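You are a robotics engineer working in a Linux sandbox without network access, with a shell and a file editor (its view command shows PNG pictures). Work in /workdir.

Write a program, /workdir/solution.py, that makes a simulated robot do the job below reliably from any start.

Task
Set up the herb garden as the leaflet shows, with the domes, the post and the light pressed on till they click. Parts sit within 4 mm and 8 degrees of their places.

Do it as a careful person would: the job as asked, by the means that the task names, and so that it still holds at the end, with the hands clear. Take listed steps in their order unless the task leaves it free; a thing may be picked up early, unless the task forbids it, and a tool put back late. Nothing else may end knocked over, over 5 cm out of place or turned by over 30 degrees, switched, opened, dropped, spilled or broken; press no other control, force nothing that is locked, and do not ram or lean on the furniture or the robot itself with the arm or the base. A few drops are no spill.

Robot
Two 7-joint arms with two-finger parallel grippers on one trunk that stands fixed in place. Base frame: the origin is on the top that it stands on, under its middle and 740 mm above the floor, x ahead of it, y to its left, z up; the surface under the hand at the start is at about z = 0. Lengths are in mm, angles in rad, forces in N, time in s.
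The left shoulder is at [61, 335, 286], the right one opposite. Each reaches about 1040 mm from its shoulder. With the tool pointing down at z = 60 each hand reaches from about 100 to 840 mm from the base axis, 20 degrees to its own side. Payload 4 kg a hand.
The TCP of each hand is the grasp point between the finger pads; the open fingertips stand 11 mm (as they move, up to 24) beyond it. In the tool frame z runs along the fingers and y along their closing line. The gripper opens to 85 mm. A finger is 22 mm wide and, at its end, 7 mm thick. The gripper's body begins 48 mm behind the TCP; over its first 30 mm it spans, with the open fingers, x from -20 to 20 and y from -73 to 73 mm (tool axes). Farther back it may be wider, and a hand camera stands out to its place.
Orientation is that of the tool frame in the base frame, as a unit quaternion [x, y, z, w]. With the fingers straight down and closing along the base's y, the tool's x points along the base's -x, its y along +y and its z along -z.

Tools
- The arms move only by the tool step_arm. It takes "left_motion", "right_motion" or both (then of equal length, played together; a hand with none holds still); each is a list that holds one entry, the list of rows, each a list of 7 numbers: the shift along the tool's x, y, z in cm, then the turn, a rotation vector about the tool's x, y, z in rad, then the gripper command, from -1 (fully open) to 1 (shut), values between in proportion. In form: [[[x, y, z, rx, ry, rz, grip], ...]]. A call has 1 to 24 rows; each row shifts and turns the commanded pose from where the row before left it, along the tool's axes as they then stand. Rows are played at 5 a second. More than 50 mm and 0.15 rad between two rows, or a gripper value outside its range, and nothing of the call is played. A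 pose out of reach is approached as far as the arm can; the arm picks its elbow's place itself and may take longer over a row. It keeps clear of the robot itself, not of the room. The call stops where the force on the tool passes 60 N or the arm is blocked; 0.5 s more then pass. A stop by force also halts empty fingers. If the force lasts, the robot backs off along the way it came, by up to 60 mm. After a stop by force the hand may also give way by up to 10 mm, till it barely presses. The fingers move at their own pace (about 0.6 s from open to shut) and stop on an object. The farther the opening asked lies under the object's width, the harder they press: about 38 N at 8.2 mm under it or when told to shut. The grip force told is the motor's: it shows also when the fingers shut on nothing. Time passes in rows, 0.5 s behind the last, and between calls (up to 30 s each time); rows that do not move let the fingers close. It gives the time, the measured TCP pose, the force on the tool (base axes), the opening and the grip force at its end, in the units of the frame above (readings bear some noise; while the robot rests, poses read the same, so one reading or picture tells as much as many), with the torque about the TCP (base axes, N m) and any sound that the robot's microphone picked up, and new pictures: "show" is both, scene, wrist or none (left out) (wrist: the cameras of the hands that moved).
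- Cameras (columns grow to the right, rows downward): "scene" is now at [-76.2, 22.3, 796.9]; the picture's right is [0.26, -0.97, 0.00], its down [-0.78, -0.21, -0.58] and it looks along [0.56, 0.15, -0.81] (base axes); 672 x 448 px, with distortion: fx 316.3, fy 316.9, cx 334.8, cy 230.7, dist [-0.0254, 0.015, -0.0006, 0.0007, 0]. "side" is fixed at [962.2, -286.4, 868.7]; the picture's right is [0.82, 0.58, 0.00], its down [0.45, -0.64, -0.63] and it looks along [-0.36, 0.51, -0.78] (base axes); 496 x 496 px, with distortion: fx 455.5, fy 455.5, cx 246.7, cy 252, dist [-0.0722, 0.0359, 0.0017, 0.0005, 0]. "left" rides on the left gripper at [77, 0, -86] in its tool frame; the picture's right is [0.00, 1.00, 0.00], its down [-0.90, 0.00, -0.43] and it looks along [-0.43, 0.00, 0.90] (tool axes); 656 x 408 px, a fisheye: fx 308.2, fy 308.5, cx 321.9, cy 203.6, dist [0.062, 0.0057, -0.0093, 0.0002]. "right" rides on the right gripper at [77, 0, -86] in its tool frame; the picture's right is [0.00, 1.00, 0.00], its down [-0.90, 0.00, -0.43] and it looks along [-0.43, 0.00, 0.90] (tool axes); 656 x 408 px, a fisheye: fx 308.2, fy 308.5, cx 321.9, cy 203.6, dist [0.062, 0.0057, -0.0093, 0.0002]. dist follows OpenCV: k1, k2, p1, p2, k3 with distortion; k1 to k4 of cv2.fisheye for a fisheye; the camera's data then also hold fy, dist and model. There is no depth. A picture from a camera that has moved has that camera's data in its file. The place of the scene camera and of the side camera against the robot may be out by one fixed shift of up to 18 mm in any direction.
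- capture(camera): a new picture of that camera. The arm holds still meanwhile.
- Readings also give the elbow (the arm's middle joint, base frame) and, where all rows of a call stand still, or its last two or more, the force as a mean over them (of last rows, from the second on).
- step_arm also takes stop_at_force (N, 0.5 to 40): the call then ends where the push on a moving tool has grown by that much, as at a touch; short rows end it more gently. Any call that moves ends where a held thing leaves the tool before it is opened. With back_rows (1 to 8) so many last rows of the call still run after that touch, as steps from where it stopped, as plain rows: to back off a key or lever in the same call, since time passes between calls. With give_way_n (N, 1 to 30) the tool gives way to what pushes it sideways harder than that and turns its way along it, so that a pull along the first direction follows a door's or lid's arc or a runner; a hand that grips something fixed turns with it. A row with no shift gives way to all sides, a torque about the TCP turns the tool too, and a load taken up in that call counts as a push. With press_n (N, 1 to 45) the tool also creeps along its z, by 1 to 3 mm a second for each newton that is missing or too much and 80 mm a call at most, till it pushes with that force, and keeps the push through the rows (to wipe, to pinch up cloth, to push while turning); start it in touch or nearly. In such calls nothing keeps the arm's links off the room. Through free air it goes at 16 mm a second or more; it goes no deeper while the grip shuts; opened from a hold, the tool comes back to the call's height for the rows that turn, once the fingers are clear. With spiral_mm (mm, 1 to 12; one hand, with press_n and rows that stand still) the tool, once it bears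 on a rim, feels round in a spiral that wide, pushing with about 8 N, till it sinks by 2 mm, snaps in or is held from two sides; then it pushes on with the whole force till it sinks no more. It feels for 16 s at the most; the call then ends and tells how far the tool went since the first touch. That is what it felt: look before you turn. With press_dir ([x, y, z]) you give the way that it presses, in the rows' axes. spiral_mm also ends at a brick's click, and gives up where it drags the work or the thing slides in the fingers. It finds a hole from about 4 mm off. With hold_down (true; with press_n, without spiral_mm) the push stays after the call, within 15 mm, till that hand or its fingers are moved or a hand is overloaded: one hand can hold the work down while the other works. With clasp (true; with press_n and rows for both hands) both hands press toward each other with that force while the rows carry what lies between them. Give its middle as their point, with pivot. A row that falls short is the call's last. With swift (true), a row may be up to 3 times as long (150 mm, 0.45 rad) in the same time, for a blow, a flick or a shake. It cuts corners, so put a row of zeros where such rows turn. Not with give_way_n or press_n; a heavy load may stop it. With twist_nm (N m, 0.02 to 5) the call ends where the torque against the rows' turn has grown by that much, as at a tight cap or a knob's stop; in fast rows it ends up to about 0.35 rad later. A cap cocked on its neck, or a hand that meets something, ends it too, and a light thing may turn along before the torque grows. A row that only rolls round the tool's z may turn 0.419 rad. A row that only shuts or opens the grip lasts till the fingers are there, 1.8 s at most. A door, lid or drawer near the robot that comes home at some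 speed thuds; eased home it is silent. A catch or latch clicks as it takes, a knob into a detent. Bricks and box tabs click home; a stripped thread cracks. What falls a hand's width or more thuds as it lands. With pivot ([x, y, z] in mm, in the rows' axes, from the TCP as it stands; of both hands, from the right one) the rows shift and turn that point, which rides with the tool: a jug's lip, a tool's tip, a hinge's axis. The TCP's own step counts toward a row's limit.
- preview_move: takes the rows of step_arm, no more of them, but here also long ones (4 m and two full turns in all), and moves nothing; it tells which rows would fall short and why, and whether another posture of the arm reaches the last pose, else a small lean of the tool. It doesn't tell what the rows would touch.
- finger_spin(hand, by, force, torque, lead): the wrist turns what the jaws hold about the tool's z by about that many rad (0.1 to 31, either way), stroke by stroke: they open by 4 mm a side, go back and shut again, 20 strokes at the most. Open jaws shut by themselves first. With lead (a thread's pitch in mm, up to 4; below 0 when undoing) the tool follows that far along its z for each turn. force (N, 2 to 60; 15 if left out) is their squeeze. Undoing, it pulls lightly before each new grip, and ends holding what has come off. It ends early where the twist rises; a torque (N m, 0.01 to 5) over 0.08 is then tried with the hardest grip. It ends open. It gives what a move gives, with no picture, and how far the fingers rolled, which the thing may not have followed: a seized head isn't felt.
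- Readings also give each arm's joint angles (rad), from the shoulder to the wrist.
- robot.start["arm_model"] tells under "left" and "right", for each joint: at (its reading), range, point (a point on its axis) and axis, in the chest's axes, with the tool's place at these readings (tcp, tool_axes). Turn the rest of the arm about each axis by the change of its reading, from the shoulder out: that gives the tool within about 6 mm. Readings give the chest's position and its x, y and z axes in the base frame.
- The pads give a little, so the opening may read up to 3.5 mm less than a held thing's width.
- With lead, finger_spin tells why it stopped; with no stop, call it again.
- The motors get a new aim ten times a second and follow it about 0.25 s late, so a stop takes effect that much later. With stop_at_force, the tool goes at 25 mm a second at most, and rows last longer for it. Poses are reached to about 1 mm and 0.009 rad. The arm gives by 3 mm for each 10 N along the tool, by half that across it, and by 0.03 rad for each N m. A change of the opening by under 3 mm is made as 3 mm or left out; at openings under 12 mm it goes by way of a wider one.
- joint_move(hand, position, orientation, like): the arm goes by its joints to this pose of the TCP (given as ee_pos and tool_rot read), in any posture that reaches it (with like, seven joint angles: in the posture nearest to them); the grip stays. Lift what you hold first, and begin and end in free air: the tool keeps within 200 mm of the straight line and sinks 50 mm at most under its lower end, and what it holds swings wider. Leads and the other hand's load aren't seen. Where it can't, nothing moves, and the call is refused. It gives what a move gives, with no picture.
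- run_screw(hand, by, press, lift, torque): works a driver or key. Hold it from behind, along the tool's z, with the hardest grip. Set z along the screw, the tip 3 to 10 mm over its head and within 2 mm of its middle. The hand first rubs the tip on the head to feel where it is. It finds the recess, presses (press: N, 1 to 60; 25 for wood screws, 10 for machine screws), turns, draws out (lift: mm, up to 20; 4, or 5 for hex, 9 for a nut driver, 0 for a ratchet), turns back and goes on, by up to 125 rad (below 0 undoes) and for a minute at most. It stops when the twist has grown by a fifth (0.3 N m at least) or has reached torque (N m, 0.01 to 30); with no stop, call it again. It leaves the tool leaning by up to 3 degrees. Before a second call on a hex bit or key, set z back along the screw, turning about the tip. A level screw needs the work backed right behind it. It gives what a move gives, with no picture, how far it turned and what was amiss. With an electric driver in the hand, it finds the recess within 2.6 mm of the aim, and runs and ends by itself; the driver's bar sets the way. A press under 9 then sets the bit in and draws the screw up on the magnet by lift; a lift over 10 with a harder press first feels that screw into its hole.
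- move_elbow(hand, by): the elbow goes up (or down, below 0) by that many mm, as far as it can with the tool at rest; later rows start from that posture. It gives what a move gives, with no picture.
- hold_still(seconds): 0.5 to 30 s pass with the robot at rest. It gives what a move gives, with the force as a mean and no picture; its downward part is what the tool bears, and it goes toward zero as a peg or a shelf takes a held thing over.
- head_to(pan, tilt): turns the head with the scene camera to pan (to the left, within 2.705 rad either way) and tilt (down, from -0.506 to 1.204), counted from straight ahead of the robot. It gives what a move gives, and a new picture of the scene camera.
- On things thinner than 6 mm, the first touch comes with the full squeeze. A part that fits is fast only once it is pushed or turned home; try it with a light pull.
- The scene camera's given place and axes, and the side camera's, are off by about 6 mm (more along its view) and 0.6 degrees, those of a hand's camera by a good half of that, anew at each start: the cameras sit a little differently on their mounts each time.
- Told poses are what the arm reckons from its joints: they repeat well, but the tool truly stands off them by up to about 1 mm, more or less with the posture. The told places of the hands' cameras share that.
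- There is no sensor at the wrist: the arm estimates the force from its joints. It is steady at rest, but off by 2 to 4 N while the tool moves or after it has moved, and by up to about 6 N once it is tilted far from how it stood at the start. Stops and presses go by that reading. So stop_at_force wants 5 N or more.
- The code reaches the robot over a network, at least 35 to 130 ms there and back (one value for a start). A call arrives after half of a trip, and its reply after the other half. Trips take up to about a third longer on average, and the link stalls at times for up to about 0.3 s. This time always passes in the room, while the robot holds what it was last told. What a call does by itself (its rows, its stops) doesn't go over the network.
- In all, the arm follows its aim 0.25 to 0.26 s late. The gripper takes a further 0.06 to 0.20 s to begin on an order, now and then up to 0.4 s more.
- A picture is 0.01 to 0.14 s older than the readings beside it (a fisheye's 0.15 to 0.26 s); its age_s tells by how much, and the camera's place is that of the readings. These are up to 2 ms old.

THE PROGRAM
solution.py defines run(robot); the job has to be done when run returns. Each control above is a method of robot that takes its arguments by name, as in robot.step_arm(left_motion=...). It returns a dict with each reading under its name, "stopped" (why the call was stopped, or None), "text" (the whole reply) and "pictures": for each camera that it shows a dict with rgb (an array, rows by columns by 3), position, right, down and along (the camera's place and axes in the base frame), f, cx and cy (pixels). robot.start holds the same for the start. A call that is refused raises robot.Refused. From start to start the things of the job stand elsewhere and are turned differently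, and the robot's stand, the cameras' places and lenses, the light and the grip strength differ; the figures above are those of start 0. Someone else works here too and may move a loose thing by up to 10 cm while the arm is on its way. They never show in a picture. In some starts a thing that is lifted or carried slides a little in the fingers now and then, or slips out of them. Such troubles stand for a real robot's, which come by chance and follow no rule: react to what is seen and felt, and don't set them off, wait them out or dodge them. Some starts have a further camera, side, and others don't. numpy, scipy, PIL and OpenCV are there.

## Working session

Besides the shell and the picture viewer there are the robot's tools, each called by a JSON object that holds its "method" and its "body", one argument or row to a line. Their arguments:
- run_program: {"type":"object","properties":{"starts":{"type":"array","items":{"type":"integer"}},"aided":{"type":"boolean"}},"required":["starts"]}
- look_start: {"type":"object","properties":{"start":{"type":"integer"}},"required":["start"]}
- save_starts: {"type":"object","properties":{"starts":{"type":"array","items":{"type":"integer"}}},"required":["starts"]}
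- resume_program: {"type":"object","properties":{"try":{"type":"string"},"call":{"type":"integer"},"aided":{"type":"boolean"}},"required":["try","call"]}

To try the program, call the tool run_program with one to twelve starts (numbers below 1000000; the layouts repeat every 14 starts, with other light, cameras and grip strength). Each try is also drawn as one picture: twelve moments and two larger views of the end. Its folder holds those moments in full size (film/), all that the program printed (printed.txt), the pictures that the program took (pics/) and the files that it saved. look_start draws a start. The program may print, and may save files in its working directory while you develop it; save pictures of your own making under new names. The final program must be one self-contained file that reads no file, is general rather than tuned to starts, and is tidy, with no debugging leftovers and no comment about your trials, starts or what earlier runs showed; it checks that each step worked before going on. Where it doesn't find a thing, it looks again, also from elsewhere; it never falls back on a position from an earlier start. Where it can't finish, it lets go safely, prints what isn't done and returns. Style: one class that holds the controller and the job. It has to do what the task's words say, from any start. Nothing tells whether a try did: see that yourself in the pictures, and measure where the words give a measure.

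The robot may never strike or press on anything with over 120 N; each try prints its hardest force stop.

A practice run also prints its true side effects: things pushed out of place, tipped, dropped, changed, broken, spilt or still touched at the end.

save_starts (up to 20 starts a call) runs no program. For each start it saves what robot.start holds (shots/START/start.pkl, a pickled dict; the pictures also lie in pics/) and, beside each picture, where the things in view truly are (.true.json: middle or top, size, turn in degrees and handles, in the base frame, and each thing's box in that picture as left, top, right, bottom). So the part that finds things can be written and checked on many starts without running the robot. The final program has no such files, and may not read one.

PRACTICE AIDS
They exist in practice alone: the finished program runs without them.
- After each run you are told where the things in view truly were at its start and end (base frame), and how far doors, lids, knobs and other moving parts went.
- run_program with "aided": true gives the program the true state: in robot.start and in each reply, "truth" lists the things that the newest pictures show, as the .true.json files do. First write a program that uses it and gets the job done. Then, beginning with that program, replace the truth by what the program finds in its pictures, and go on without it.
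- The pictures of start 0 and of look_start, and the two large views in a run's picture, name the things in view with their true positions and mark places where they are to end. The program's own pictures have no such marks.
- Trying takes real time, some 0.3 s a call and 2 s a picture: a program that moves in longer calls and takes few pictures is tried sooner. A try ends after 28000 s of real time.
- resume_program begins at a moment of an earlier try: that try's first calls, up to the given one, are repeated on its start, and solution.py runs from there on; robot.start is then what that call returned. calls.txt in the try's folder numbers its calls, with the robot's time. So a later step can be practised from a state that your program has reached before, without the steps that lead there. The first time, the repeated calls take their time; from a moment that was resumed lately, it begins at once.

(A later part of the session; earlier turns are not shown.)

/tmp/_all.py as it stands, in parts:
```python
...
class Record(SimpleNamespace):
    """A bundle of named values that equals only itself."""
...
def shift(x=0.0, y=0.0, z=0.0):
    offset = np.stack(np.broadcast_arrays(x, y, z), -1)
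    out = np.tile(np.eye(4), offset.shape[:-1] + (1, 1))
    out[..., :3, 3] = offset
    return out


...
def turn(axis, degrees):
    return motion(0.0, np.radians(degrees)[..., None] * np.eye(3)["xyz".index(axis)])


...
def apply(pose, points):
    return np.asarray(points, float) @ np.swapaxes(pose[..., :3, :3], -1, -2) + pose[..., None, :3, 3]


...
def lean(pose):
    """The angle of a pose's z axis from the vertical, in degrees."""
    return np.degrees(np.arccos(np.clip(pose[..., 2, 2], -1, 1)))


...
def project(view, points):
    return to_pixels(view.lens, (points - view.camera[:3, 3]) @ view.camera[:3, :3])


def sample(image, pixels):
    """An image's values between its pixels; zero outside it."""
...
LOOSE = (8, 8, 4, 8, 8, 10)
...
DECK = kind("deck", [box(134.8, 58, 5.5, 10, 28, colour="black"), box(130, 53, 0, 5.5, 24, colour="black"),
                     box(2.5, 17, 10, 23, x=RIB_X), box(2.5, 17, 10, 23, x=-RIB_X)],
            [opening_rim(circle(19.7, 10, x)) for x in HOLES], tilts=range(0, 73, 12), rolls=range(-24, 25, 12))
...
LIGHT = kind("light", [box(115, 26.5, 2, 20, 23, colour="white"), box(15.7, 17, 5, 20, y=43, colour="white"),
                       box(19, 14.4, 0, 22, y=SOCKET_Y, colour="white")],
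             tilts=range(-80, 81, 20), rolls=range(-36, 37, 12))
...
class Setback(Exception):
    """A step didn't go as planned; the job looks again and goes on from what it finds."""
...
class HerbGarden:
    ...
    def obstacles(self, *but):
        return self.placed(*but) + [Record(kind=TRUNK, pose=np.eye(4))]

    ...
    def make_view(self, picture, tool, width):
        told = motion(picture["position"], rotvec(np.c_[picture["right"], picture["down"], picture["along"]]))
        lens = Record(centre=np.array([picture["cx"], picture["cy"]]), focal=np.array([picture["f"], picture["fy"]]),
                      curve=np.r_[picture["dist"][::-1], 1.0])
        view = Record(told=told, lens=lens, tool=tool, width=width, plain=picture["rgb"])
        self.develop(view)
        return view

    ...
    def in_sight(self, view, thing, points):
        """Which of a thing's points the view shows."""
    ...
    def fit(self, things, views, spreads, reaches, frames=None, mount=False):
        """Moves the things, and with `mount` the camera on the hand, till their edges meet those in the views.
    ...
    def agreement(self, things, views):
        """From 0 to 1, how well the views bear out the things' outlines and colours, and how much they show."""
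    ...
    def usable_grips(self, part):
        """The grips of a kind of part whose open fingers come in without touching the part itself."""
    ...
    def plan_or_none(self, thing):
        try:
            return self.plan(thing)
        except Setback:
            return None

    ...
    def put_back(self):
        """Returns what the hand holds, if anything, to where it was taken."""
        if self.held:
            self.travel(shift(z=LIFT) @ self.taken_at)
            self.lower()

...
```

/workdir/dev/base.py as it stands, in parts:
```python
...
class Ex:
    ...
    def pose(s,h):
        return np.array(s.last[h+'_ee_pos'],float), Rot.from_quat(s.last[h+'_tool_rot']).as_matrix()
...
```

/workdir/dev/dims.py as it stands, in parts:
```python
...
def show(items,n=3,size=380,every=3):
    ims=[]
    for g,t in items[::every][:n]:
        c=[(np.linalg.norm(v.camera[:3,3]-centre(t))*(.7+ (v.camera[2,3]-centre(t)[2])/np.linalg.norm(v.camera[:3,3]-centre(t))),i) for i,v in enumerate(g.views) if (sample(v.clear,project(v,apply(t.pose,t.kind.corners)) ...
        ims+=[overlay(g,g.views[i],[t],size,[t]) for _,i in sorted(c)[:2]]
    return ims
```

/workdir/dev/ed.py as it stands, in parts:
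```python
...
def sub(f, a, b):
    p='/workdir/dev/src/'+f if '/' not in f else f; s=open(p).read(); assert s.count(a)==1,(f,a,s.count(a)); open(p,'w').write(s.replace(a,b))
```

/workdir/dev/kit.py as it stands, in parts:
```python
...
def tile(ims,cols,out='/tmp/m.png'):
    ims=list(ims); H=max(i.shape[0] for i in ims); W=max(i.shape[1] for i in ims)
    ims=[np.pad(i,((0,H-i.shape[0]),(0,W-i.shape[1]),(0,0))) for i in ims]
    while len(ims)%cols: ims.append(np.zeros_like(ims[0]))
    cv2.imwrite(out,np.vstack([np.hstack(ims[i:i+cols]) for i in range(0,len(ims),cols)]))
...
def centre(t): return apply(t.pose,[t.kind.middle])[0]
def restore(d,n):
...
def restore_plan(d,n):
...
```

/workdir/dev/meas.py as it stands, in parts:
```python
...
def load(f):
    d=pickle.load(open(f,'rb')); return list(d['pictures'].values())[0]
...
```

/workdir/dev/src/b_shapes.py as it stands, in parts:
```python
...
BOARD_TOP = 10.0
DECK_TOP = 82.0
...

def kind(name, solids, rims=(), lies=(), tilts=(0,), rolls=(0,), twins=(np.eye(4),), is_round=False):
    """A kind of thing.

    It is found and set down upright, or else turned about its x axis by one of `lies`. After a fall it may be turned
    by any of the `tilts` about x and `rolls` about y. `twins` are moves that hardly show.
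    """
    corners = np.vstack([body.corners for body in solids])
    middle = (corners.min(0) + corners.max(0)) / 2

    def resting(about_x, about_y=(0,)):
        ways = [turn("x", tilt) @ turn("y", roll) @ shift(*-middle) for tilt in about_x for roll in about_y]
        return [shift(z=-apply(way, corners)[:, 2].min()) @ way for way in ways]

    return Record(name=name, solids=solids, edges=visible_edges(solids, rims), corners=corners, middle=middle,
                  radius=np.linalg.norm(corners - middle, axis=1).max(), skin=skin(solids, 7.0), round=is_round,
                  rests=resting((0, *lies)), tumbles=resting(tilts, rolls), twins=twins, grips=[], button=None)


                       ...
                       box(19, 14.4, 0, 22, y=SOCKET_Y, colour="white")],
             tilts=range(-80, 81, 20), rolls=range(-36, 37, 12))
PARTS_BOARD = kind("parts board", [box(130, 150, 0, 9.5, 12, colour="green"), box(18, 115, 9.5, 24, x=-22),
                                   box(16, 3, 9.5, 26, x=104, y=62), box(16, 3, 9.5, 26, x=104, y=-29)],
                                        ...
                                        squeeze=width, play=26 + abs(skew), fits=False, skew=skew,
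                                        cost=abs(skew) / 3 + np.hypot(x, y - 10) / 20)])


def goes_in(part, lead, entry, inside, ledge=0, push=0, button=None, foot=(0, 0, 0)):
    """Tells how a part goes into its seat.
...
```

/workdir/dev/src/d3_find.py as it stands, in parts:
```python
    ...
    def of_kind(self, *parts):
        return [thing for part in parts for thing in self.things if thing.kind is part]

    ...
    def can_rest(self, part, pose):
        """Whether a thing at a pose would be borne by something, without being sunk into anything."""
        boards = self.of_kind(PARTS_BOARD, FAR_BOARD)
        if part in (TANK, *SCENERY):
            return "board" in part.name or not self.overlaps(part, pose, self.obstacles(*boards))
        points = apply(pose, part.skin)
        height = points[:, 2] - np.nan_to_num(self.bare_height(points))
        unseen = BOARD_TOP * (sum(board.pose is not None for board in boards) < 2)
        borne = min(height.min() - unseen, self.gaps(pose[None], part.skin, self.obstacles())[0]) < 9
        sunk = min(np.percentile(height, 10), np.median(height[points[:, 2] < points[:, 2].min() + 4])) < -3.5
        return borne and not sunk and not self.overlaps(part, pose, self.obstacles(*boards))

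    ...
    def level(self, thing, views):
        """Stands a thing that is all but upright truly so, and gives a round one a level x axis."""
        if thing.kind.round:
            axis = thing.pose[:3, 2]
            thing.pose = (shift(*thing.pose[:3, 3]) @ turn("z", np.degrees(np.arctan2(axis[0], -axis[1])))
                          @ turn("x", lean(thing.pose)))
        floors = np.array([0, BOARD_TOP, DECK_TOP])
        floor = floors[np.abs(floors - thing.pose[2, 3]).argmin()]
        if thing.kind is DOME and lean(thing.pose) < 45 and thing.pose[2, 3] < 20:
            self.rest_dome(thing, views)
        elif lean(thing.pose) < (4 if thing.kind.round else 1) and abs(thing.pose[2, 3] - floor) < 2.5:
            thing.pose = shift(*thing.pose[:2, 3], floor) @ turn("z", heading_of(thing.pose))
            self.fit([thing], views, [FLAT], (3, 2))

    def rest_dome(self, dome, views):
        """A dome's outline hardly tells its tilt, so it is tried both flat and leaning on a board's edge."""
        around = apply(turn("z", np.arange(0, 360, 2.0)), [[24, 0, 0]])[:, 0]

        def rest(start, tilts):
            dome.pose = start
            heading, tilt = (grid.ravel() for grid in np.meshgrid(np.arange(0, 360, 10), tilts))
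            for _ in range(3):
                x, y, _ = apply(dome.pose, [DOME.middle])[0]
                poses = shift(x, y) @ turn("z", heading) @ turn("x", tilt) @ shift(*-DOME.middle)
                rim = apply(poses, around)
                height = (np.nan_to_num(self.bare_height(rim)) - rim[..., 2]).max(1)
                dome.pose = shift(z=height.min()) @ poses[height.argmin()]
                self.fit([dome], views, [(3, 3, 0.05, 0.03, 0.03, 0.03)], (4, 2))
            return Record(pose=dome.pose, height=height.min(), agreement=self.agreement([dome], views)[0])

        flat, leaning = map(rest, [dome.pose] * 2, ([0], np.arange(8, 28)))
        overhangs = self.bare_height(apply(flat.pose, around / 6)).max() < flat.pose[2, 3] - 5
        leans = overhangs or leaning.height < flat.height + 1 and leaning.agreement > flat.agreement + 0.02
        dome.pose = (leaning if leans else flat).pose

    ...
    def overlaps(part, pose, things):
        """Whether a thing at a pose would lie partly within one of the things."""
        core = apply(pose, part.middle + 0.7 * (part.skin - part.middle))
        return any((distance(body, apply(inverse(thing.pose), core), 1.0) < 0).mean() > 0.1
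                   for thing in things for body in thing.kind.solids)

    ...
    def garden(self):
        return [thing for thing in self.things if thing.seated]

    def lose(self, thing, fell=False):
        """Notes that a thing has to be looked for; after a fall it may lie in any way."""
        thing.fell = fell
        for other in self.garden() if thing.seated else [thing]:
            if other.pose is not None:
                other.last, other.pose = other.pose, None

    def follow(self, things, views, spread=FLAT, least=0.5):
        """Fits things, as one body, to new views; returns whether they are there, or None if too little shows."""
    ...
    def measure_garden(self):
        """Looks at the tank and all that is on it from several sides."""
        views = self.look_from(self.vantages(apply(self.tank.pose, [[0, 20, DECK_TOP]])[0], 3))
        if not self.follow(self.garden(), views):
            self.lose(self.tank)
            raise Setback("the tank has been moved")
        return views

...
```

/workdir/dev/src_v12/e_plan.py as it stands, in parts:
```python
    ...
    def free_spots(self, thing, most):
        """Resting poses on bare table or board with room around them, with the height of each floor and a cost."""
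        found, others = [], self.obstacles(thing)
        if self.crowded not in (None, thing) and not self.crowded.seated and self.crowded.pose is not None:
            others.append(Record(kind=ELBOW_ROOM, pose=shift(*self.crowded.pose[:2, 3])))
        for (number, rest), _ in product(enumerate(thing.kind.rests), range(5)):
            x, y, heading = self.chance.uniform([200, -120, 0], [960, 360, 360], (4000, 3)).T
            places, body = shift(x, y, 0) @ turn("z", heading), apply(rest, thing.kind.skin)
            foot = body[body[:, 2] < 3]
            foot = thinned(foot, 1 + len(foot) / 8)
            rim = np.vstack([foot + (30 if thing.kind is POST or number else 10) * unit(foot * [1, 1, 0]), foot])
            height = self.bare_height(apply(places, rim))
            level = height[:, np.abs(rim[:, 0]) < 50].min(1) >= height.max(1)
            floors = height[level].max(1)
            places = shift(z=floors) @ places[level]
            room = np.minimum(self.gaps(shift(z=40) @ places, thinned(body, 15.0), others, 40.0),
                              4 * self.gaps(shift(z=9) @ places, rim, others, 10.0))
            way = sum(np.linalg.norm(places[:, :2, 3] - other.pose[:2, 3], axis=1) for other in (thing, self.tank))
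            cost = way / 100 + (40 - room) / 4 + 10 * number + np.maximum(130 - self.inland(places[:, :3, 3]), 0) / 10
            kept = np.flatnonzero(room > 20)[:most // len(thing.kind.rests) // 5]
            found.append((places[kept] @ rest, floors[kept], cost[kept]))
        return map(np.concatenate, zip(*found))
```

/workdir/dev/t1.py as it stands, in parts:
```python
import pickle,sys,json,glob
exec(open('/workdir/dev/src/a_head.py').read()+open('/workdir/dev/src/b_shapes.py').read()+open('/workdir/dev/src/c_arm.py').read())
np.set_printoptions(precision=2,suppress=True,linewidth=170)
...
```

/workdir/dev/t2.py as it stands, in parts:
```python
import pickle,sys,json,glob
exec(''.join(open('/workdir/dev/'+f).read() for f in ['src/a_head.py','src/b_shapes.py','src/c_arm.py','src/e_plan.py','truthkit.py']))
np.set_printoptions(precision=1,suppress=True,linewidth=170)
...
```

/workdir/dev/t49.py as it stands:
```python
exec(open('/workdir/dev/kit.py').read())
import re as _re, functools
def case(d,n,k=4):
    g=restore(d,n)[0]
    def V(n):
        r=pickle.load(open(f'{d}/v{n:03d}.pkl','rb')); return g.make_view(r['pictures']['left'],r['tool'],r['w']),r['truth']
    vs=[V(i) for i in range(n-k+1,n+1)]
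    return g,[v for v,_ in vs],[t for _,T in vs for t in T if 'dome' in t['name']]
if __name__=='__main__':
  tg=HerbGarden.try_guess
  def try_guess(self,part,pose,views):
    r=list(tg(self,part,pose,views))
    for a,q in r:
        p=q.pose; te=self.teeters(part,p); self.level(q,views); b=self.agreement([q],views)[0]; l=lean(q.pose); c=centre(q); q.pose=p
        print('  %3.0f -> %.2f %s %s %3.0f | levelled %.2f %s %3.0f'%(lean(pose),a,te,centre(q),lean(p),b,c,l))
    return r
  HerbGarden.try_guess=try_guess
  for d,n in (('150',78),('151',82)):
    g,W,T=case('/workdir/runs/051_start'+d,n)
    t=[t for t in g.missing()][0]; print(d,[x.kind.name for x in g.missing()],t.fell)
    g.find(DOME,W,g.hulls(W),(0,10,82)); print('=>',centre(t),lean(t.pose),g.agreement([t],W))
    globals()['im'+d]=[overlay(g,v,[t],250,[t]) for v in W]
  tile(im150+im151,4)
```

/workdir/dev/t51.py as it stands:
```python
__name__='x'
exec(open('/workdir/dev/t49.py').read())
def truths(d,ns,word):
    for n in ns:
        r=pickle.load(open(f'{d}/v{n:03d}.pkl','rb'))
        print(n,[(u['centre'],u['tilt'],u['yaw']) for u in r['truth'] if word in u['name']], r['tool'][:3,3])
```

```bash
cd /workdir; sed -n '24,45p' runs/055_start132/log.txt | cut -c1-220; grep -nE "DROP|find_missing|Setback|Stopping|MAKE|NUDGE|done|set up" runs/055_start138/log.txt | cut -c1-200 | head -50; cat > /tmp/a.py <<'E'
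exec(open('/workdir/dev/t51.py').read())
truths('/workdir/runs/055_start132',[15,18],'deck')
g,W,_=case('/workdir/runs/055_start132',18)
g2,W2,_=case('/workdir/runs/055_start137',140,3)
t=g2.of_kind(LIGHT)[0]
g3,W3,_=case('/workdir/runs/055_start137',132,1)
tile([bgr(v) for v in W[:2]+W[3:]+W2[1:]+W3],3)
E
python /tmp/a.py
```

```text
 103.2   follow v13 True agree 0.79->0.81/121 moved [ 0.1 -0.2  0. ] 0.1 deck at [792.7 199.3  21.4] tilt 0.1 yaw -103.9 | err [ 0.4  0.2 -0.6] true tilt 0 yaw 76
 108.6   in hand v14 agree 0.88/140 w 4.8 [-0.2  0.1 -0.3] [ 0.1 -0.1 -0.1] deck at [791.9 199.8  66.7] tilt 0.2 yaw -104.0 | err [-0.4 -0.3 -0.3] true tilt 0 yaw 76
 111.9 DROP at [594.9 207.3 161.5] 0.8588884313743326
Setback: dropped for practice
 136.9   follow v18 False agree 0.33->0.33/455 moved [0. 0. 0.] 0.0 deck at [571.5 161.3  83.5] tilt 0.0 yaw -79.9 | err [-29.8  -3.8  -4.5] true tilt 7 yaw 97
 136.9   follow v18 False agree 0.27->0.27/475 moved [0. 0. 0.] 0.0 deck at [603.2 164.6 134.1] tilt 0.3 yaw -82.8 | err [ 1.9 -0.5 46. ] true tilt 7 yaw 97
 136.9 find_missing 4 views up to v18 False ['lost']
 220.3   follow v30 False agree 0.35->0.35/1340 moved [0. 0. 0.] 0.0 deck at [571.5 161.3  83.5] tilt 0.0 yaw -79.9 | err [-29.8  -3.8  -4.5] true tilt 7 yaw 97
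 220.3   follow v30 False agree 0.29->0.29/1368 moved [0. 0. 0.] 0.0 deck at [603.2 164.6 134.1] tilt 0.3 yaw -82.8 | err [ 1.9 -0.5 46. ] true tilt 7 yaw 97
 220.3 find_missing 16 views up to v30 False ['lost']
 283.3   follow v36 False agree 0.36->0.36/999 moved [0. 0. 0.] 0.0 deck at [571.5 161.3  83.5] tilt 0.0 yaw -79.9 | err [-29.8  -3.8  -4.5] true tilt 7 yaw 97
 283.3   follow v36 False agree 0.29->0.29/1006 moved [0. 0. 0.] 0.0 deck at [603.2 164.6 134.1] tilt 0.3 yaw -82.8 | err [ 1.9 -0.5 46. ] true tilt 7 yaw 97
 283.3 find_missing 18 views up to v36 False ['lost']
 348.6   follow v42 False agree 0.37->0.37/916 moved [0. 0. 0.] 0.0 deck at [571.5 161.3  83.5] tilt 0.0 yaw -79.9 | err [-29.8  -3.8  -4.5] true tilt 7 yaw 97
 348.6   follow v42 False agree 0.28->0.28/945 moved [0. 0. 0.] 0.0 deck at [603.2 164.6 134.1] tilt 0.3 yaw -82.8 | err [ 1.9 -0.5 46. ] true tilt 7 yaw 97
 348.6 find_missing 18 views up to v42 False ['lost']
 416.1   follow v48 False agree 0.35->0.35/910 moved [0. 0. 0.] 0.0 deck at [571.5 161.3  83.5] tilt 0.0 yaw -79.9 | err [-29.8  -3.8  -4.5] true tilt 7 yaw 97
 416.1   follow v48 False agree 0.26->0.26/840 moved [0. 0. 0.] 0.0 deck at [603.2 164.6 134.1] tilt 0.3 yaw -82.8 | err [ 1.9 -0.5 46. ] true tilt 7 yaw 97
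 416.1 find_missing 18 views up to v48 False ['lost']
 483.7   follow v54 False agree 0.33->0.33/900 moved [0. 0. 0.] 0.0 deck at [571.5 161.3  83.5] tilt 0.0 yaw -79.9 | err [-29.8  -3.8  -4.5] true tilt 7 yaw 97
 483.7   follow v54 False agree 0.25->0.25/864 moved [0. 0. 0.] 0.0 deck at [603.2 164.6 134.1] tilt 0.3 yaw -82.8 | err [ 1.9 -0.5 46. ] true tilt 7 yaw 97
 483.7 find_missing 18 views up to v54 False ['lost']
3:  64.1 find_missing 12 views up to v11 True []
26: 112.2 DROP at [774.2 248.3 134.2] 0.1671854086859439
27:Setback: dropped for practice
30: 137.8 find_missing 4 views up to v18 True ['deck at [772.9 189.6  21.2] tilt 4.6 yaw -98.4 | err [0.5 0.3 0.1] true tilt 5 yaw -98']
197: 666.5 DROP at [552.2 241.3 293.6] 0.2682592719981306
198:Setback: dropped for practice
201: 696.3 find_missing 4 views up to v108 True ['post at [552.3 242.  190. ] tilt 0.1 yaw 169.8 | err [  20.9 -132.3  183. ] true tilt 92 yaw -170']
205:Setback: moved: post
208: 734.4 find_missing 4 views up to v113 True ['post at [531.3 375.    7.9] tilt 90.9 yaw -169.6 | err [-0.1  0.6  0.8] true tilt 92 yaw -170']
212:Setback: the post is turned otherwise
214: 755.3 MAKE ROOM post at [531.8 375.    7.1] tilt 91.0 yaw 7.1 | err [0.4 0.6 0. ] true tilt 92 yaw -170
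215: 755.3 NUDGE post at [531.8 375.    7.1] tilt 91.0 yaw 7.1 | err [0.4 0.6 0. ] true tilt 92 yaw -170
217:Setback: the post is turned otherwise
220: 798.8 find_missing 4 views up to v119 True ['post at [531.5 374.7   7.3] tilt 90.9 yaw -169.5 | err [0.1 0.3 0.3] true tilt 92 yaw -170']
224:Setback: the post is turned otherwise
226: 809.9 MAKE ROOM post at [531.6 374.7   6.4] tilt 90.9 yaw 6.7 | err [ 0.2  0.3 -0.6] true tilt 92 yaw -170
227: 809.9 NUDGE post at [531.6 374.7   6.4] tilt 90.9 yaw 6.7 | err [ 0.2  0.3 -0.6] true tilt 92 yaw -170
229:Setback: the post is turned otherwise
232: 851.7 find_missing 4 views up to v125 True ['post at [531.4 374.9   7.3] tilt 91.1 yaw -169.6 | err [-0.   0.6  0.2] true tilt 92 yaw -170']
265: 982.2 DROP at [639.3 143.4 315.6] 0.6823738048750114
267:Setback: dropped for practice
270:1010.8 find_missing 4 views up to v146 True ['light at [727.  368.9  19.7] tilt 4.5 yaw -4.1 | err [ 0.6 -0.5  0.6] true tilt 176 yaw 176']
285:Setback: the light doesn't go in
295:Setback: the light doesn't go in
303:1227.7 find_missing 4 views up to v165 True ['light at [242.4 -33.8  11. ] tilt 0.0 yaw -13.5 | err [ 0.  -0.1 -0. ] true tilt 180 yaw 167']
318:Setback: the light doesn't go in
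328:Setback: the light doesn't go in
336:1418.9 find_missing 4 views up to v184 True ['light at [229.3 -29.   11. ] tilt 0.0 yaw -13.5 | err [-0.1 -0.3 -0. ] true tilt 180 yaw 166']
351:Setback: the light doesn't go in
353:Setback: the tank has been moved
355:1541.4 find_missing 4 views up to v198 False ['lost', 'lost', 'lost', 'lost', 'lost', 'lost', 'lost', 'lost', 'lost', 'lost', 'lost', 'lost']
357:1621.5 find_missing 16 views up to v210 True ['tank at [573.3 171.6  38.8] tilt 0.0 yaw 180.0 | err [-0.1 -0.7 -0.3] true tilt 0 yaw 180', 'deck at [574.1 188.   83.3] tilt 0.0 yaw 179.8 | err [ 0
359:Setback: the tank has been moved
361:1664.2 find_missing 4 views up to v217 False ['lost', 'lost', 'lost', 'lost', 'lost', 'lost', 'lost', 'lost', 'lost', 'lost', 'lost', 'lost']
363:1744.1 find_missing 16 views up to v229 True ['tank at [573.3 171.6  38.8] tilt 0.0 yaw 179.9 | err [-0.1 -0.7 -0.2] true tilt 0 yaw 180', 'deck at [574.1 188.   83.3] tilt 0.0 yaw 179.8 | err [ 0
365:Setback: the tank has been moved
367:1786.8 find_missing 4 views up to v236 False ['lost', 'lost', 'lost', 'lost', 'lost', 'lost', 'lost', 'lost', 'lost', 'lost', 'lost', 'lost']
369:1866.5 find_missing 16 views up to v248 True ['tank at [573.3 171.5  38.8] tilt 0.0 yaw 179.9 | err [-0.1 -0.8 -0.2] true tilt 0 yaw 180', 'deck at [574.1 187.9  83.3] tilt 0.0 yaw 179.8 | err [ 0
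371:Setback: the tank has been moved
373:1908.8 find_missing 4 views up to v255 False ['lost', 'lost', 'lost', 'lost', 'lost', 'lost', 'lost', 'lost', 'lost', 'lost', 'lost', 'lost']
375:1988.6 find_missing 16 views up to v267 True ['tank at [573.5 171.5  38.8] tilt 0.0 yaw 179.9 | err [ 0.1 -0.9 -0.2] true tilt 0 yaw 180', 'deck at [574.3 187.8  83.3] tilt 0.0 yaw 179.8 | err [ 0
377:Setback: the tank has been moved
379:2031.3 find_missing 4 views up to v274 False ['lost', 'lost', 'lost', 'lost', 'lost', 'lost', 'lost', 'lost', 'lost', 'lost', 'lost', 'lost']
381:2111.2 find_missing 16 views up to v286 True ['tank at [573.3 171.6  38.8] tilt 0.0 yaw 180.0 | err [-0.1 -0.7 -0.2] true tilt 0 yaw 180', 'deck at [574.1 188.   83.3] tilt 0.0 yaw 179.8 | err [ 0
383:Setback: the tank has been moved
385:2153.9 find_missing 4 views up to v293 False ['lost', 'lost', 'lost', 'lost', 'lost', 'lost', 'lost', 'lost', 'lost', 'lost', 'lost', 'lost']
387:2233.3 find_missing 16 views up to v305 True ['tank at [573.1 171.7  38.8] tilt 0.0 yaw 180.0 | err [-0.3 -0.7 -0.2] true tilt 0 yaw 180', 'deck at [573.9 188.   83.3] tilt 0.0 yaw 179.8 | err [ 0
389:Setback: the tank has been moved
391:2276.2 find_missing 4 views up to v312 False ['lost', 'lost', 'lost', 'lost', 'lost', 'lost', 'lost', 'lost', 'lost', 'lost', 'lost', 'lost']
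393:2355.9 find_missing 16 views up to v324 True ['tank at [573.2 171.7  38.8] tilt 0.0 yaw 179.9 | err [-0.2 -0.7 -0.2] true tilt 0 yaw 180', 'deck at [574.  188.   83.3] tilt 0.1 yaw 179.8 | err [ 0
15 [([600.0, 165.0, 88.0], 7, 97.0)] [628.91 209.19 232.87]
18 [([600.0, 165.0, 88.0], 7, 97.0)] [491.6  355.97 194.52]
```

View /tmp/m.png

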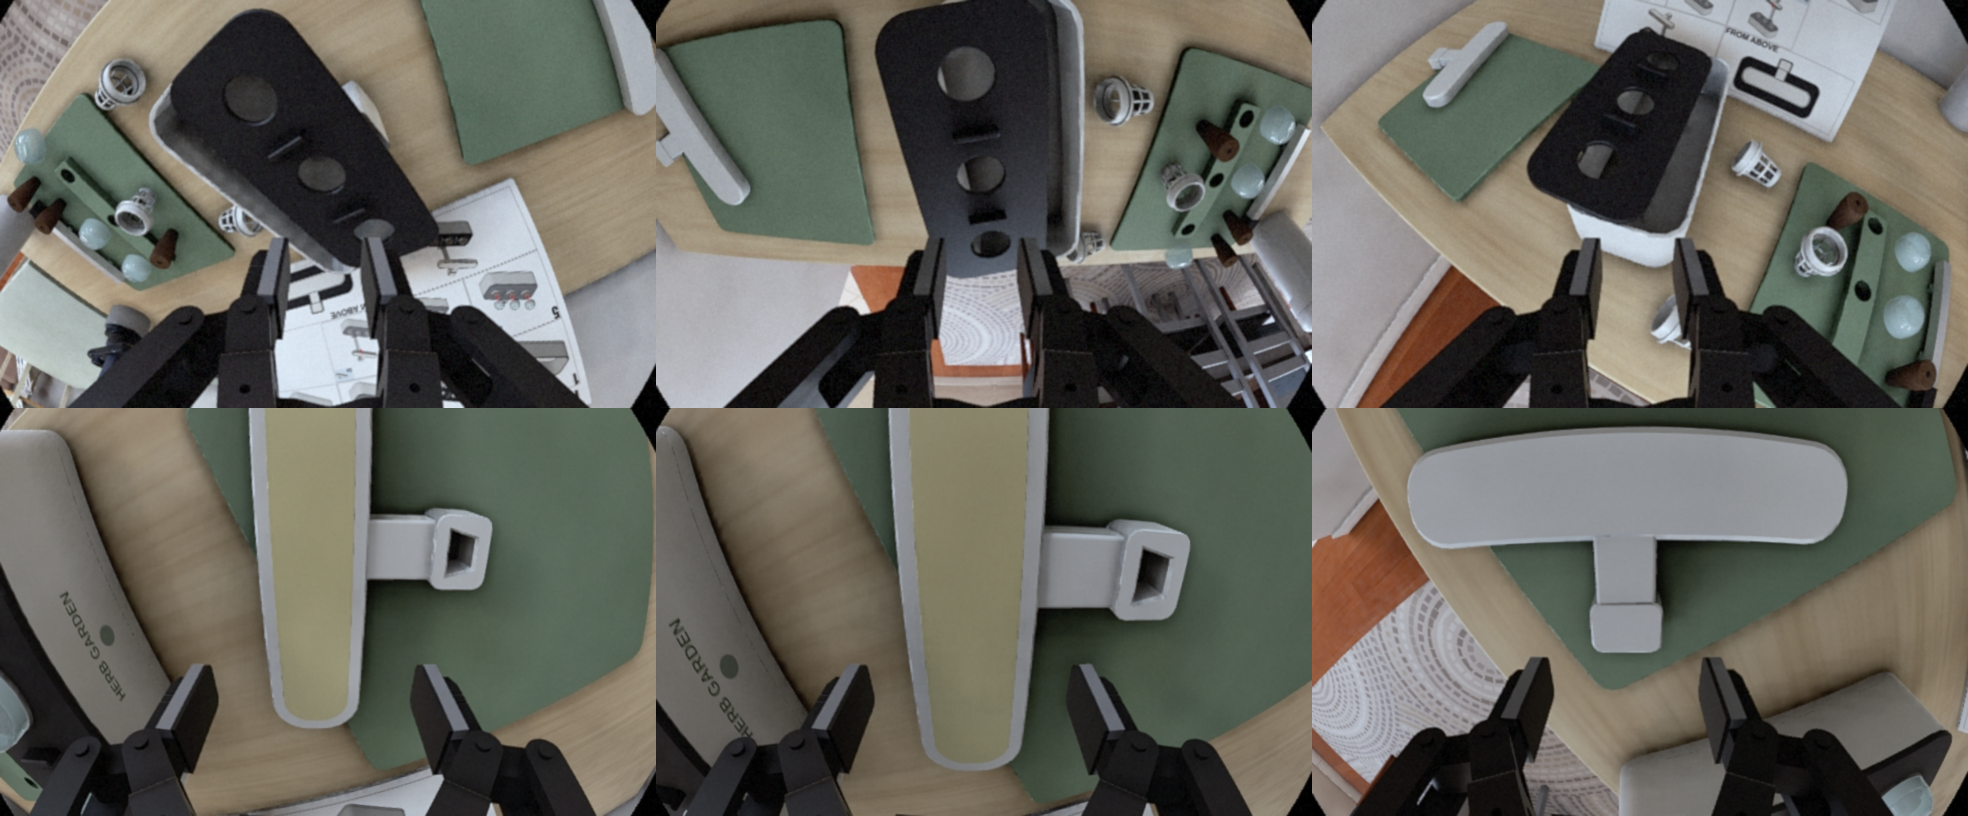

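```bash
cd /workdir; sed -n '337,362p' runs/055_start138/log.txt | cut -c1-200; cat > /tmp/a.py <<'E'
exec(open('/workdir/dev/t51.py').read())
g,W,_=case('/workdir/runs/055_start132',18)
for a in (7,-7):
    q=Record(kind=DECK,pose=shift(600,165,88)@turn('z',97)@turn('x',a)@shift(*-DECK.middle))
    g.fit([q],W,[LOOSE],(10,6,3,2)); print(g.agreement([q],W),centre(q),lean(q.pose),g.can_rest(DECK,q.pose),g.overlaps(DECK,q.pose,[g.tank]),g.overlaps(DECK,shift(z=10)@q.pose,[g.tank]))
g,W,_=case('/workdir/runs/055_start138',194,5)
tile([bgr(v) for v in W],3)
E
python /tmp/a.py
```

```text
1418.9 choose 0.3s cost 8.7 
1436.1   follow v187 True agree 0.83->0.83/582 moved [ 0.  -0.2  0. ] 0.1 tank at [573.  171.5  38.8] tilt 0.0 yaw -179.7 | err [-0.3 -0.9 -0.3] true tilt 0 yaw 180
1436.1 post top [573.3 115.4 248.9] -> [573.6 115.2 248.9] post at [573.5 114.6 149.4] tilt 0.4 yaw 180.0 | err [ 0.1 -0.7 -0.6] true tilt 0 yaw 180
1436.1 FETCH light at [229.3 -29.   11. ] tilt 0.0 yaw -13.5 | err [-0.1 -0.3 -0. ] true tilt 180 yaw 166 grip at [ 0.  61.8 29.7] lean 30 head -103 w 38.0
1441.2   follow v188 True agree 0.89->0.92/146 moved [-0.2  0.6  0.2] 0.1 light at [229.1 -28.3  11.1] tilt 0.1 yaw -13.5 | err [-0.3  0.4  0.1] true tilt 180 yaw 166
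1444.2   follow v189 True agree 0.88->0.87/145 moved [-0.7 -0.1  0.2] 0.1 light at [228.4 -28.4  11.3] tilt 0.1 yaw -13.4 | err [-1.   0.3  0.3] true tilt 180 yaw 166
1450.1   in hand v190 agree 0.84/92 w 38.1 [-0.4 -0.  -0.2] [ 0.  -0.  -0.2] light at [228.4 -27.3  56.6] tilt 0.2 yaw -13.3 | err [0.  0.4 0.5] true tilt 180 yaw 167
1450.1 INSERT light 11 lean 30 head 90
1460.5   in hand v191 agree 0.74/90 w 38.1 [0.4 0.  0.7] [-0.3  2.3 -0. ] light at [573.7 158.8 281.9] tilt 1.8 yaw -179.8 | err [ 0.3 -0.5  0.8] true tilt 179 yaw 0
1460.5   follow v191 None agree 0.68->0.68/11 moved [0. 0. 0.] 0.0 garden
1464.2      {'stop_at_force': 7} off [ 0.3 -0.8 17.5] F [-1.8 -0.5  2.4] w 38.1 stopped in row 4 (left hand): the force on the tool changed by as much as was asked; the c 
1466.3      {'press_n': 10} off [ 0.5 -0.5 17.4] F [-2.1 -0.7  8.8] w 38.1  
1483.1      {'press_n': 12, 'spiral_mm': 4} off [ 0.3 -1.4 17.4] F [-6.4  0.8  7. ] w 38.1  
1484.4      {'press_n': 3} off [ 1.1  0.4 17.6] F [-2.7 -0.6  1.6] w 38.1  
Setback: the light doesn't go in
1508.7   follow v194 None agree 0.72->0.72/36 moved [0. 0. 0.] 0.0 tank at [573.  171.5  38.8] tilt 0.0 yaw -179.7 | err [-0.3 -0.9 -0.3] true tilt 0 yaw 180
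Setback: the tank has been moved
1541.4   follow v198 None agree 0.73->0.73/16 moved [0. 0. 0.] 0.0 tank at [573.  171.5  38.8] tilt 0.0 yaw -179.7 | err [-0.3 -0.9 -0.3] true tilt 0 yaw 180
1541.4 find_missing 4 views up to v198 False ['lost', 'lost', 'lost', 'lost', 'lost', 'lost', 'lost', 'lost', 'lost', 'lost', 'lost', 'lost']
1621.5   follow v210 True agree 0.77->0.79/323 moved [0.4 0.2 0. ] 0.3 tank at [573.3 171.6  38.8] tilt 0.0 yaw 180.0 | err [-0.1 -0.7 -0.3] true tilt 0 yaw 180
1621.5 find_missing 16 views up to v210 True ['tank at [573.3 171.6  38.8] tilt 0.0 yaw 180.0 | err [-0.1 -0.7 -0.3] true tilt 0 yaw 180', 'deck at [574.1 188.   83.3] tilt 0.0 yaw 179.8 | err [ 0.7 -
1637.1   follow v213 None agree 0.78->0.78/34 moved [0. 0. 0.] 0.0 tank at [573.3 171.6  38.8] tilt 0.0 yaw 180.0 | err [-0.1 -0.7 -0.3] true tilt 0 yaw 180
Setback: the tank has been moved
1664.2   follow v217 None agree 0.74->0.74/16 moved [0. 0. 0.] 0.0 tank at [573.3 171.6  38.8] tilt 0.0 yaw 180.0 | err [-0.1 -0.7 -0.3] true tilt 0 yaw 180
1664.2 find_missing 4 views up to v217 False ['lost', 'lost', 'lost', 'lost', 'lost', 'lost', 'lost', 'lost', 'lost', 'lost', 'lost', 'lost']
1744.1   follow v229 True agree 0.80->0.80/319 moved [-0.  0.  0.] 0.0 tank at [573.3 171.6  38.8] tilt 0.0 yaw 179.9 | err [-0.1 -0.7 -0.2] true tilt 0 yaw 180
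(np.float64(0.7734886739709291), np.float64(407.6788440218037)) [601.78 165.41  88.1 ] 6.572512905196249 False True False
(np.float64(0.7731969464807171), np.float64(407.6855816088637)) [601.77 165.42  88.09] 6.593932909577049 False True False
```

View /tmp/m.png

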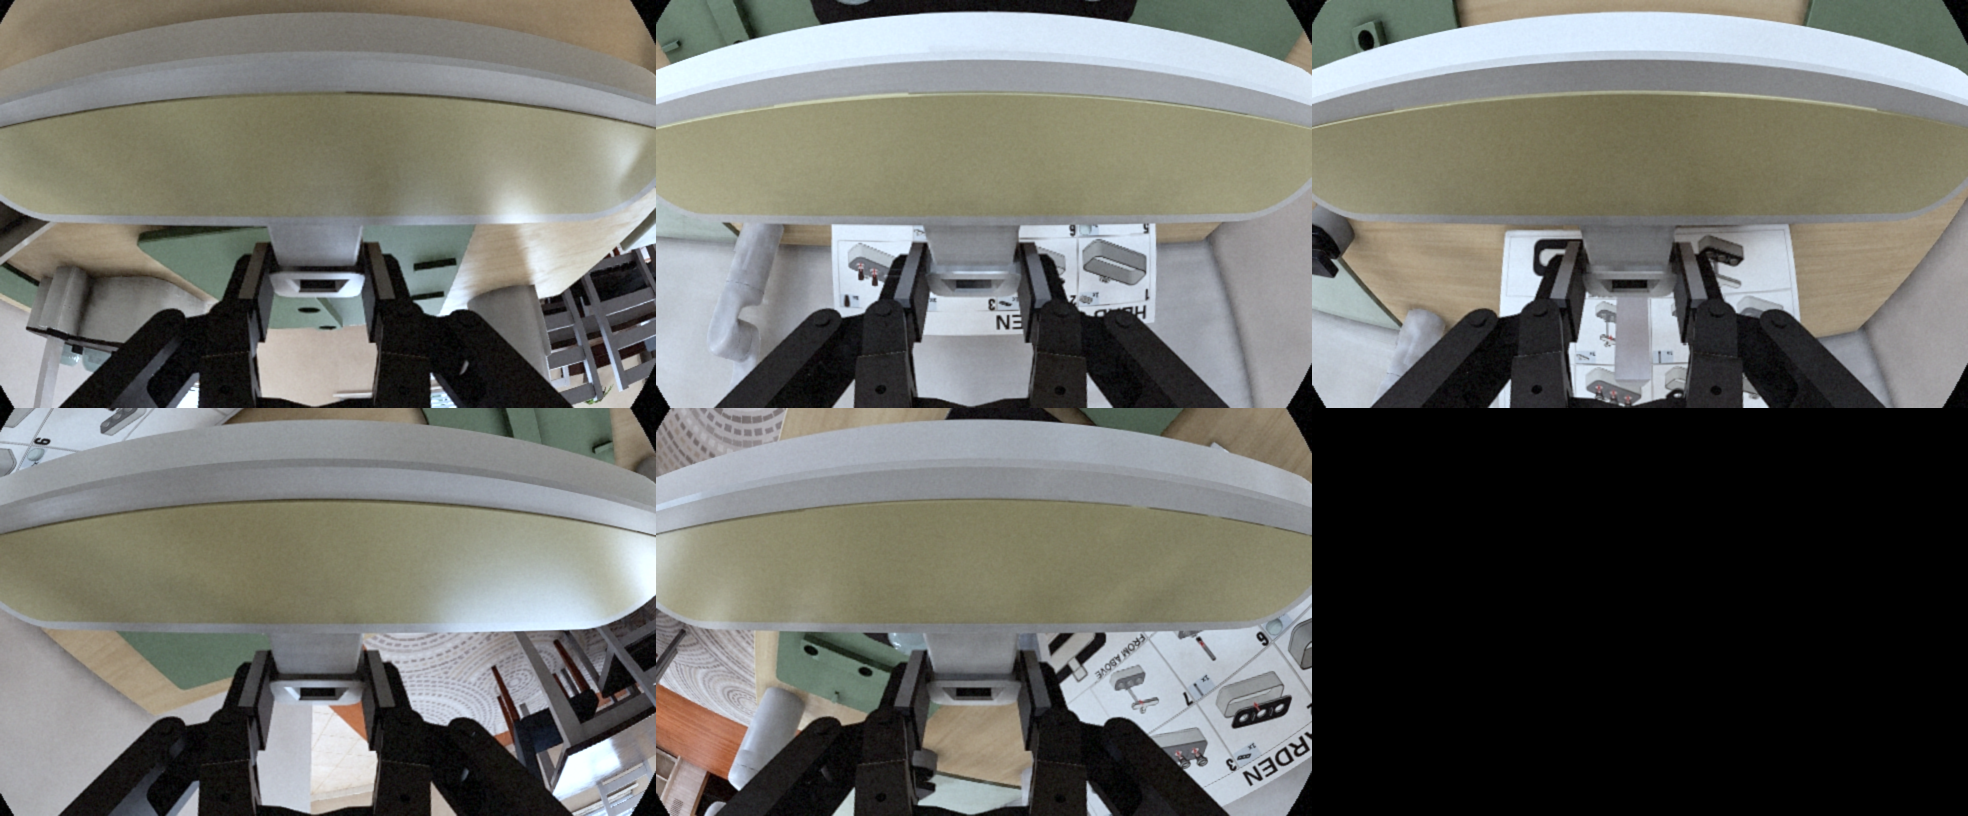

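```bash
cd /workdir; cat > /tmp/e.py <<'E'
exec(open('/workdir/dev/ed.py').read())
sub('b_shapes.py','def kind(name, solids, rims=(), lies=(), tilts=(0,), rolls=(0,), twins=(np.eye(4),), is_round=False):',
 'def kind(name, solids, rims=(), lies=(), halts=(), tilts=(0,), rolls=(0,), twins=(np.eye(4),), is_round=False):')
sub('b_shapes.py','''    It is found and set down upright, or else turned about its x axis by one of `lies`. After a fall it may be turned
    by any of the `tilts` about x and `rolls` about y. `twins` are moves that hardly show.
''','''    It is found and set down upright, or else turned about its x axis by one of `lies`; while it is being turned over,
    also by one of `halts`. After a fall it may be turned by any of the `tilts` about x and `rolls` about y. `twins`
    are moves that hardly show.
''')
sub('b_shapes.py','''                  rests=resting((0, *lies)), tumbles=resting(tilts, rolls), twins=twins, grips=[], button=None)''',
'''                  rests=resting((0, *lies)), halts=resting(halts), tumbles=resting(tilts, rolls), twins=twins,
                  grips=[], button=None)''')
sub('b_shapes.py','''             tilts=range(-80, 81, 20), rolls=range(-36, 37, 12))
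''','''             halts=[90, 180], tilts=range(-80, 81, 20), rolls=range(-36, 37, 12))
LIGHT_OVER = shift(z=22) @ turn("y", 180)
''')
sub('b_shapes.py','''                                        cost=abs(skew) / 3 + np.hypot(x, y - 10) / 20)])
''','''                                        cost=abs(skew) / 3 + np.hypot(x, y - 10) / 20)])
LIGHT.grips += [Record(**{**vars(grip), "tool": LIGHT_OVER @ grip.tool, "hold": LIGHT_OVER @ grip.hold})
                for grip in LIGHT.grips if not grip.fits and np.array_equal(grip.tool, grip.hold)]
''')
sub('e_plan.py','''        for (number, rest), _ in product(enumerate(thing.kind.rests), range(5)):''','''        rests = thing.kind.rests + (thing.kind.halts if lean(thing.pose) > 60 else [])
        for (number, rest), _ in product(enumerate(rests), range(5)):''')
sub('e_plan.py','most // len(thing.kind.rests) // 5','most // len(rests) // 5')
sub('d3_find.py','''        return borne and not sunk and not self.overlaps(part, pose, self.obstacles(*boards))''',
'''        dip = 20 if part is DECK else 0  # into the open tank
        return borne and not sunk and not self.overlaps(part, shift(z=dip) @ pose, self.obstacles(*boards))''')
sub('d3_find.py','''        floors = np.array([0, BOARD_TOP, DECK_TOP])
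''','''        if thing.kind is LIGHT and abs(thing.pose[2, 2]) > 0.7:
            self.tell_side(thing, views)
        floors = np.array([0, BOARD_TOP, DECK_TOP])
''')
sub('d3_find.py','''    def rest_dome(self''','''    def tell_side(self, light, views):
        """The light has the same outline upside down, but then shows its yellow panel in place of its white top."""
        upright = light.pose[2, 2] > 0
        face = apply(light.pose, [(x, y, 20 if upright else 2) for x in range(-90, 91, 10) for y in (-8, 8)])
        whiteness = np.concatenate([sample(view.shares["white"], project(view, face))[self.in_sight(view, light, face)]
                                    for view in views])
        if len(whiteness) > 10 and (whiteness.mean() > 110) != upright:
            light.pose = light.pose @ LIGHT_OVER

    def rest_dome(self''')
sub('d3_find.py','''        if not self.follow(self.garden(), views):
            self.lose(self.tank)
            raise Setback("the tank has been moved")
        return views''','''        there = self.follow(self.garden(), views)
        if there is None and self.held:
            self.put_back()
            raise Setback("the hand's load hid the tank")
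        if not there:
            self.lose(self.tank)
            raise Setback("the tank has been moved")
        return views''')
E
python /tmp/e.py; cat > /tmp/a.py <<'E'
exec(open('/workdir/dev/t51.py').read())
def white(g,light,views):
    upright = light.pose[2, 2] > 0
    face = apply(light.pose, [(x, y, 20 if upright else 2) for x in range(-90, 91, 10) for y in (-8, 8)])
    return [sample(view.shares["white"], project(view, face))[g.in_sight(view, light, face)] for view in views]
out=[]
for d in sorted(glob.glob('/workdir/runs/0[45]*_start*')):
    if not os.path.exists(d+'/v012.pkl'): continue
    try:
        g=restore(d,12)[0]; W=[]
        for n in range(12):
            r=pickle.load(open(f'{d}/v{n:03d}.pkl','rb')); W.append(g.make_view(r['pictures']['left'],r['tool'],r['w']))
        t=g.of_kind(LIGHT)[0]; w=white(g,t,W); a=np.concatenate(w)
        out.append((round(a.mean()),d[-12:],len(a),[round(x.mean()) for x in w if len(x)]))
    except Exception as e: print(d,e)
for o in sorted(out)[:10]: print(o)
print(len(out))
for s,n in ((137,138),(140,155),(138,146),(138,165),(138,184)):
    d='/workdir/runs/055_start%d'%s
    g,W,_=case(d,n); t=g.of_kind(LIGHT)[0]; st=pickle.load(open(d+'/plan%03d.pkl'%(n+1),'rb')); t.pose=st['things'][5]['pose']
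    w=white(g,t,W); print(s,n,np.concatenate(w).mean(),[round(x.mean()) for x in w if len(x)])
E
python /tmp/a.py
```

```text
(247, '046_start115', 159, [247, 247, 247, 247, 246, 247])
(249, '040_start101', 148, [249, 247, 250, 250, 249, 248])
(249, '049_start143', 149, [249, 249, 250, 249, 249, 249])
(249, '052_start143', 154, [250, 249, 250, 249, 250, 249])
(251, '040_start108', 214, [251, 251, 251, 251, 251, 251])
(251, '040_start113', 198, [251, 252, 252, 251, 252, 251])
(251, '046_start121', 206, [251, 251, 252, 251, 251, 251])
(251, '046_start122', 212, [251, 252, 251, 251, 252, 251])
(251, '047_start124', 195, [251, 251, 251, 251, 251, 251])
(251, '047_start129', 143, [250, 248, 251, 251, 251, 250])
66
137 138 0.0 [0, 0, 0, 0]
140 155 0.09009009009009009 [0, 0, 0, 0]
138 146 0.26973684210526316 [0, 0, 0, 0]
138 165 0.039473684210526314 [0, 0, 0, 0]
138 184 0.03289473684210526 [0, 0, 0, 0]
```

```bash
cd /workdir; cat > /tmp/a.py <<'E'
exec(open('/workdir/dev/t51.py').read())
def chain(g,t):
    t.set_downs=0
    for k in range(6):
        t0=time.time(); p=g.plan_or_none(t)
        if not p: print('    no plan at',centre(t),'%.0f'%lean(t.pose)); return
        T=t.pose@p.grip.hold
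        print('    lean %.0f cost %.1f grip %s th %.0f toollean %.0f'%(lean(t.pose),p.cost,p.grip.hold[:3,3],180-lean(p.grip.hold),180-lean(T)),'SEAT' if p.spot is None else '-> %s lean %.0f toollean %.0f'%(p.spot[:3,3],lean(p.spot),180-lean(p.spot@p.grip.hold)),'%.0fs'%(time.time()-t0),flush=True)
        if p.spot is None: return
        t.pose=p.spot; t.set_downs+=1
print(len(LIGHT.grips))
for s,n in ((137,138),(140,155),(138,146),(138,165)):
    d='/workdir/runs/055_start%d'%s
    g=restore_plan(d,n+1); t=g.of_kind(LIGHT)[0]; t.pose=t.pose@LIGHT_OVER; P=t.pose
    print(s,centre(t),len(g.usable_grips(LIGHT))); chain(g,t)
    if s!=138:
      for h in (90,180,270):
        t.pose=shift(*centre(Record(kind=LIGHT,pose=P)))@turn('z',h)@shift(*-centre(Record(kind=LIGHT,pose=P)))@P; print('  turned',h); chain(g,t)
E
python /tmp/a.py
```

```text
446
137 [779.38 229.79  20.68] 322
    lean 179 cost 93.5 grip [-42.    -0.    -1.17] th 180 toollean 1 -> [797.5  265.17  32.  ] lean 180 toollean 0 4s
    lean 180 cost 50.8 grip [-0.   64.54 -4.49] th 130 toollean 50 -> [229.49 -68.18  26.5 ] lean 90 toollean 40 4s
    lean 90 cost 15.1 grip [ 0.   81.48 29.7 ] th 20 toollean 70 SEAT 0s
  turned 90
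    lean 179 cost 88.5 grip [70.    0.   -1.17] th 180 toollean 1 -> [812.32 163.99  32.  ] lean 180 toollean 0 4s
    lean 180 cost 48.1 grip [-0.   64.54 -4.49] th 130 toollean 50 -> [215.84 -51.16  26.5 ] lean 90 toollean 40 4s
    lean 90 cost 16.1 grip [ 0.   81.48 29.7 ] th 20 toollean 70 SEAT 0s
  turned 180
    lean 179 cost 75.8 grip [-0.   83.36 -6.3 ] th 155 toollean 24 -> [270.86 -49.2   26.5 ] lean 90 toollean 65 4s
    lean 90 cost 17.2 grip [ 0.   66.07 25.16] th 56 toollean 34 -> [776.97 232.25  10.  ] lean 0 toollean 56 4s
    lean 0 cost 0.7 grip [ 0.   73.5  27.34] th 0 toollean 0 SEAT 0s
  turned 270
    lean 179 cost 45.7 grip [-0.   61.56 -6.11] th 140 toollean 39 -> [226.83 -34.08  26.5 ] lean 90 toollean 50 4s
    lean 90 cost 10.9 grip [ 0.   81.48 29.7 ] th 20 toollean 70 SEAT 0s
140 [829.32 177.91  20.35] 322
    lean 179 cost 77.9 grip [-0.   64.54 -4.49] th 130 toollean 51 -> [246.36 -66.27  26.5 ] lean 90 toollean 40 4s
    lean 90 cost 18.2 grip [ 0.   81.48 29.7 ] th 20 toollean 70 -> [768.95 212.95  10.  ] lean 0 toollean 20 4s
    lean 0 cost 1.1 grip [-0.   73.5  27.34] th 0 toollean 0 SEAT 0s
  turned 90
    lean 179 cost 54.9 grip [-0.   61.56 -6.11] th 140 toollean 41 -> [234.12 180.87  36.5 ] lean 90 toollean 50 4s
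    lean 90 cost 23.6 grip [-0.   73.5  27.34] th 0 toollean 90 SEAT 0s
  turned 180
    lean 179 cost 100.7 grip [33.27 -0.   -3.88] th 155 toollean 25 -> [824.5  213.62  32.  ] lean 180 toollean 25 4s
    lean 180 cost 48.6 grip [-0.   64.54 -4.49] th 130 toollean 50 -> [355.88 144.14  36.5 ] lean 90 toollean 40 4s
    lean 90 cost 18.1 grip [-0.   73.5  27.34] th 0 toollean 90 SEAT 0s
  turned 270
    lean 179 cost 101.0 grip [70.    0.   -1.17] th 180 toollean 1 -> [799.61 166.3   32.  ] lean 180 toollean 0 4s
    lean 180 cost 108.9 grip [-0.   64.54 -4.49] th 130 toollean 50 -> [221.41  -8.78  26.5 ] lean 90 toollean 40 4s
    lean 90 cost 27.5 grip [ 0.   67.17 23.86] th 61 toollean 29 -> [746.46 158.11  10.  ] lean 0 toollean 61 4s
    lean 0 cost 1.0 grip [-0.   73.5  27.34] th 0 toollean 0 SEAT 0s
138 [727.01 368.85  19.67] 322
    lean 176 cost 78.6 grip [ 0.   73.5  -3.84] th 180 toollean 4 -> [871.37 183.52  36.5 ] lean 90 toollean 90 5s
    lean 90 cost 41.9 grip [-0.   93.91 -1.44] th 119 toollean 29 -> [596.27 315.35  26.5 ] lean 90 toollean 29 4s
    lean 90 cost 11.0 grip [ 0.   77.55 28.9 ] th 10 toollean 80 SEAT 0s
138 [242.42 -33.8   11.01] 322
    lean 180 cost 87.3 grip [ 0.   46.   -4.71] th 180 toollean 0 -> [871.37 183.52  36.5 ] lean 90 toollean 90 4s
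    lean 90 cost 42.3 grip [-0.   93.91 -1.44] th 119 toollean 29 -> [596.27 315.35  26.5 ] lean 90 toollean 29 4s
    lean 90 cost 11.4 grip [ 0.   77.55 28.9 ] th 10 toollean 80 SEAT 0s
```

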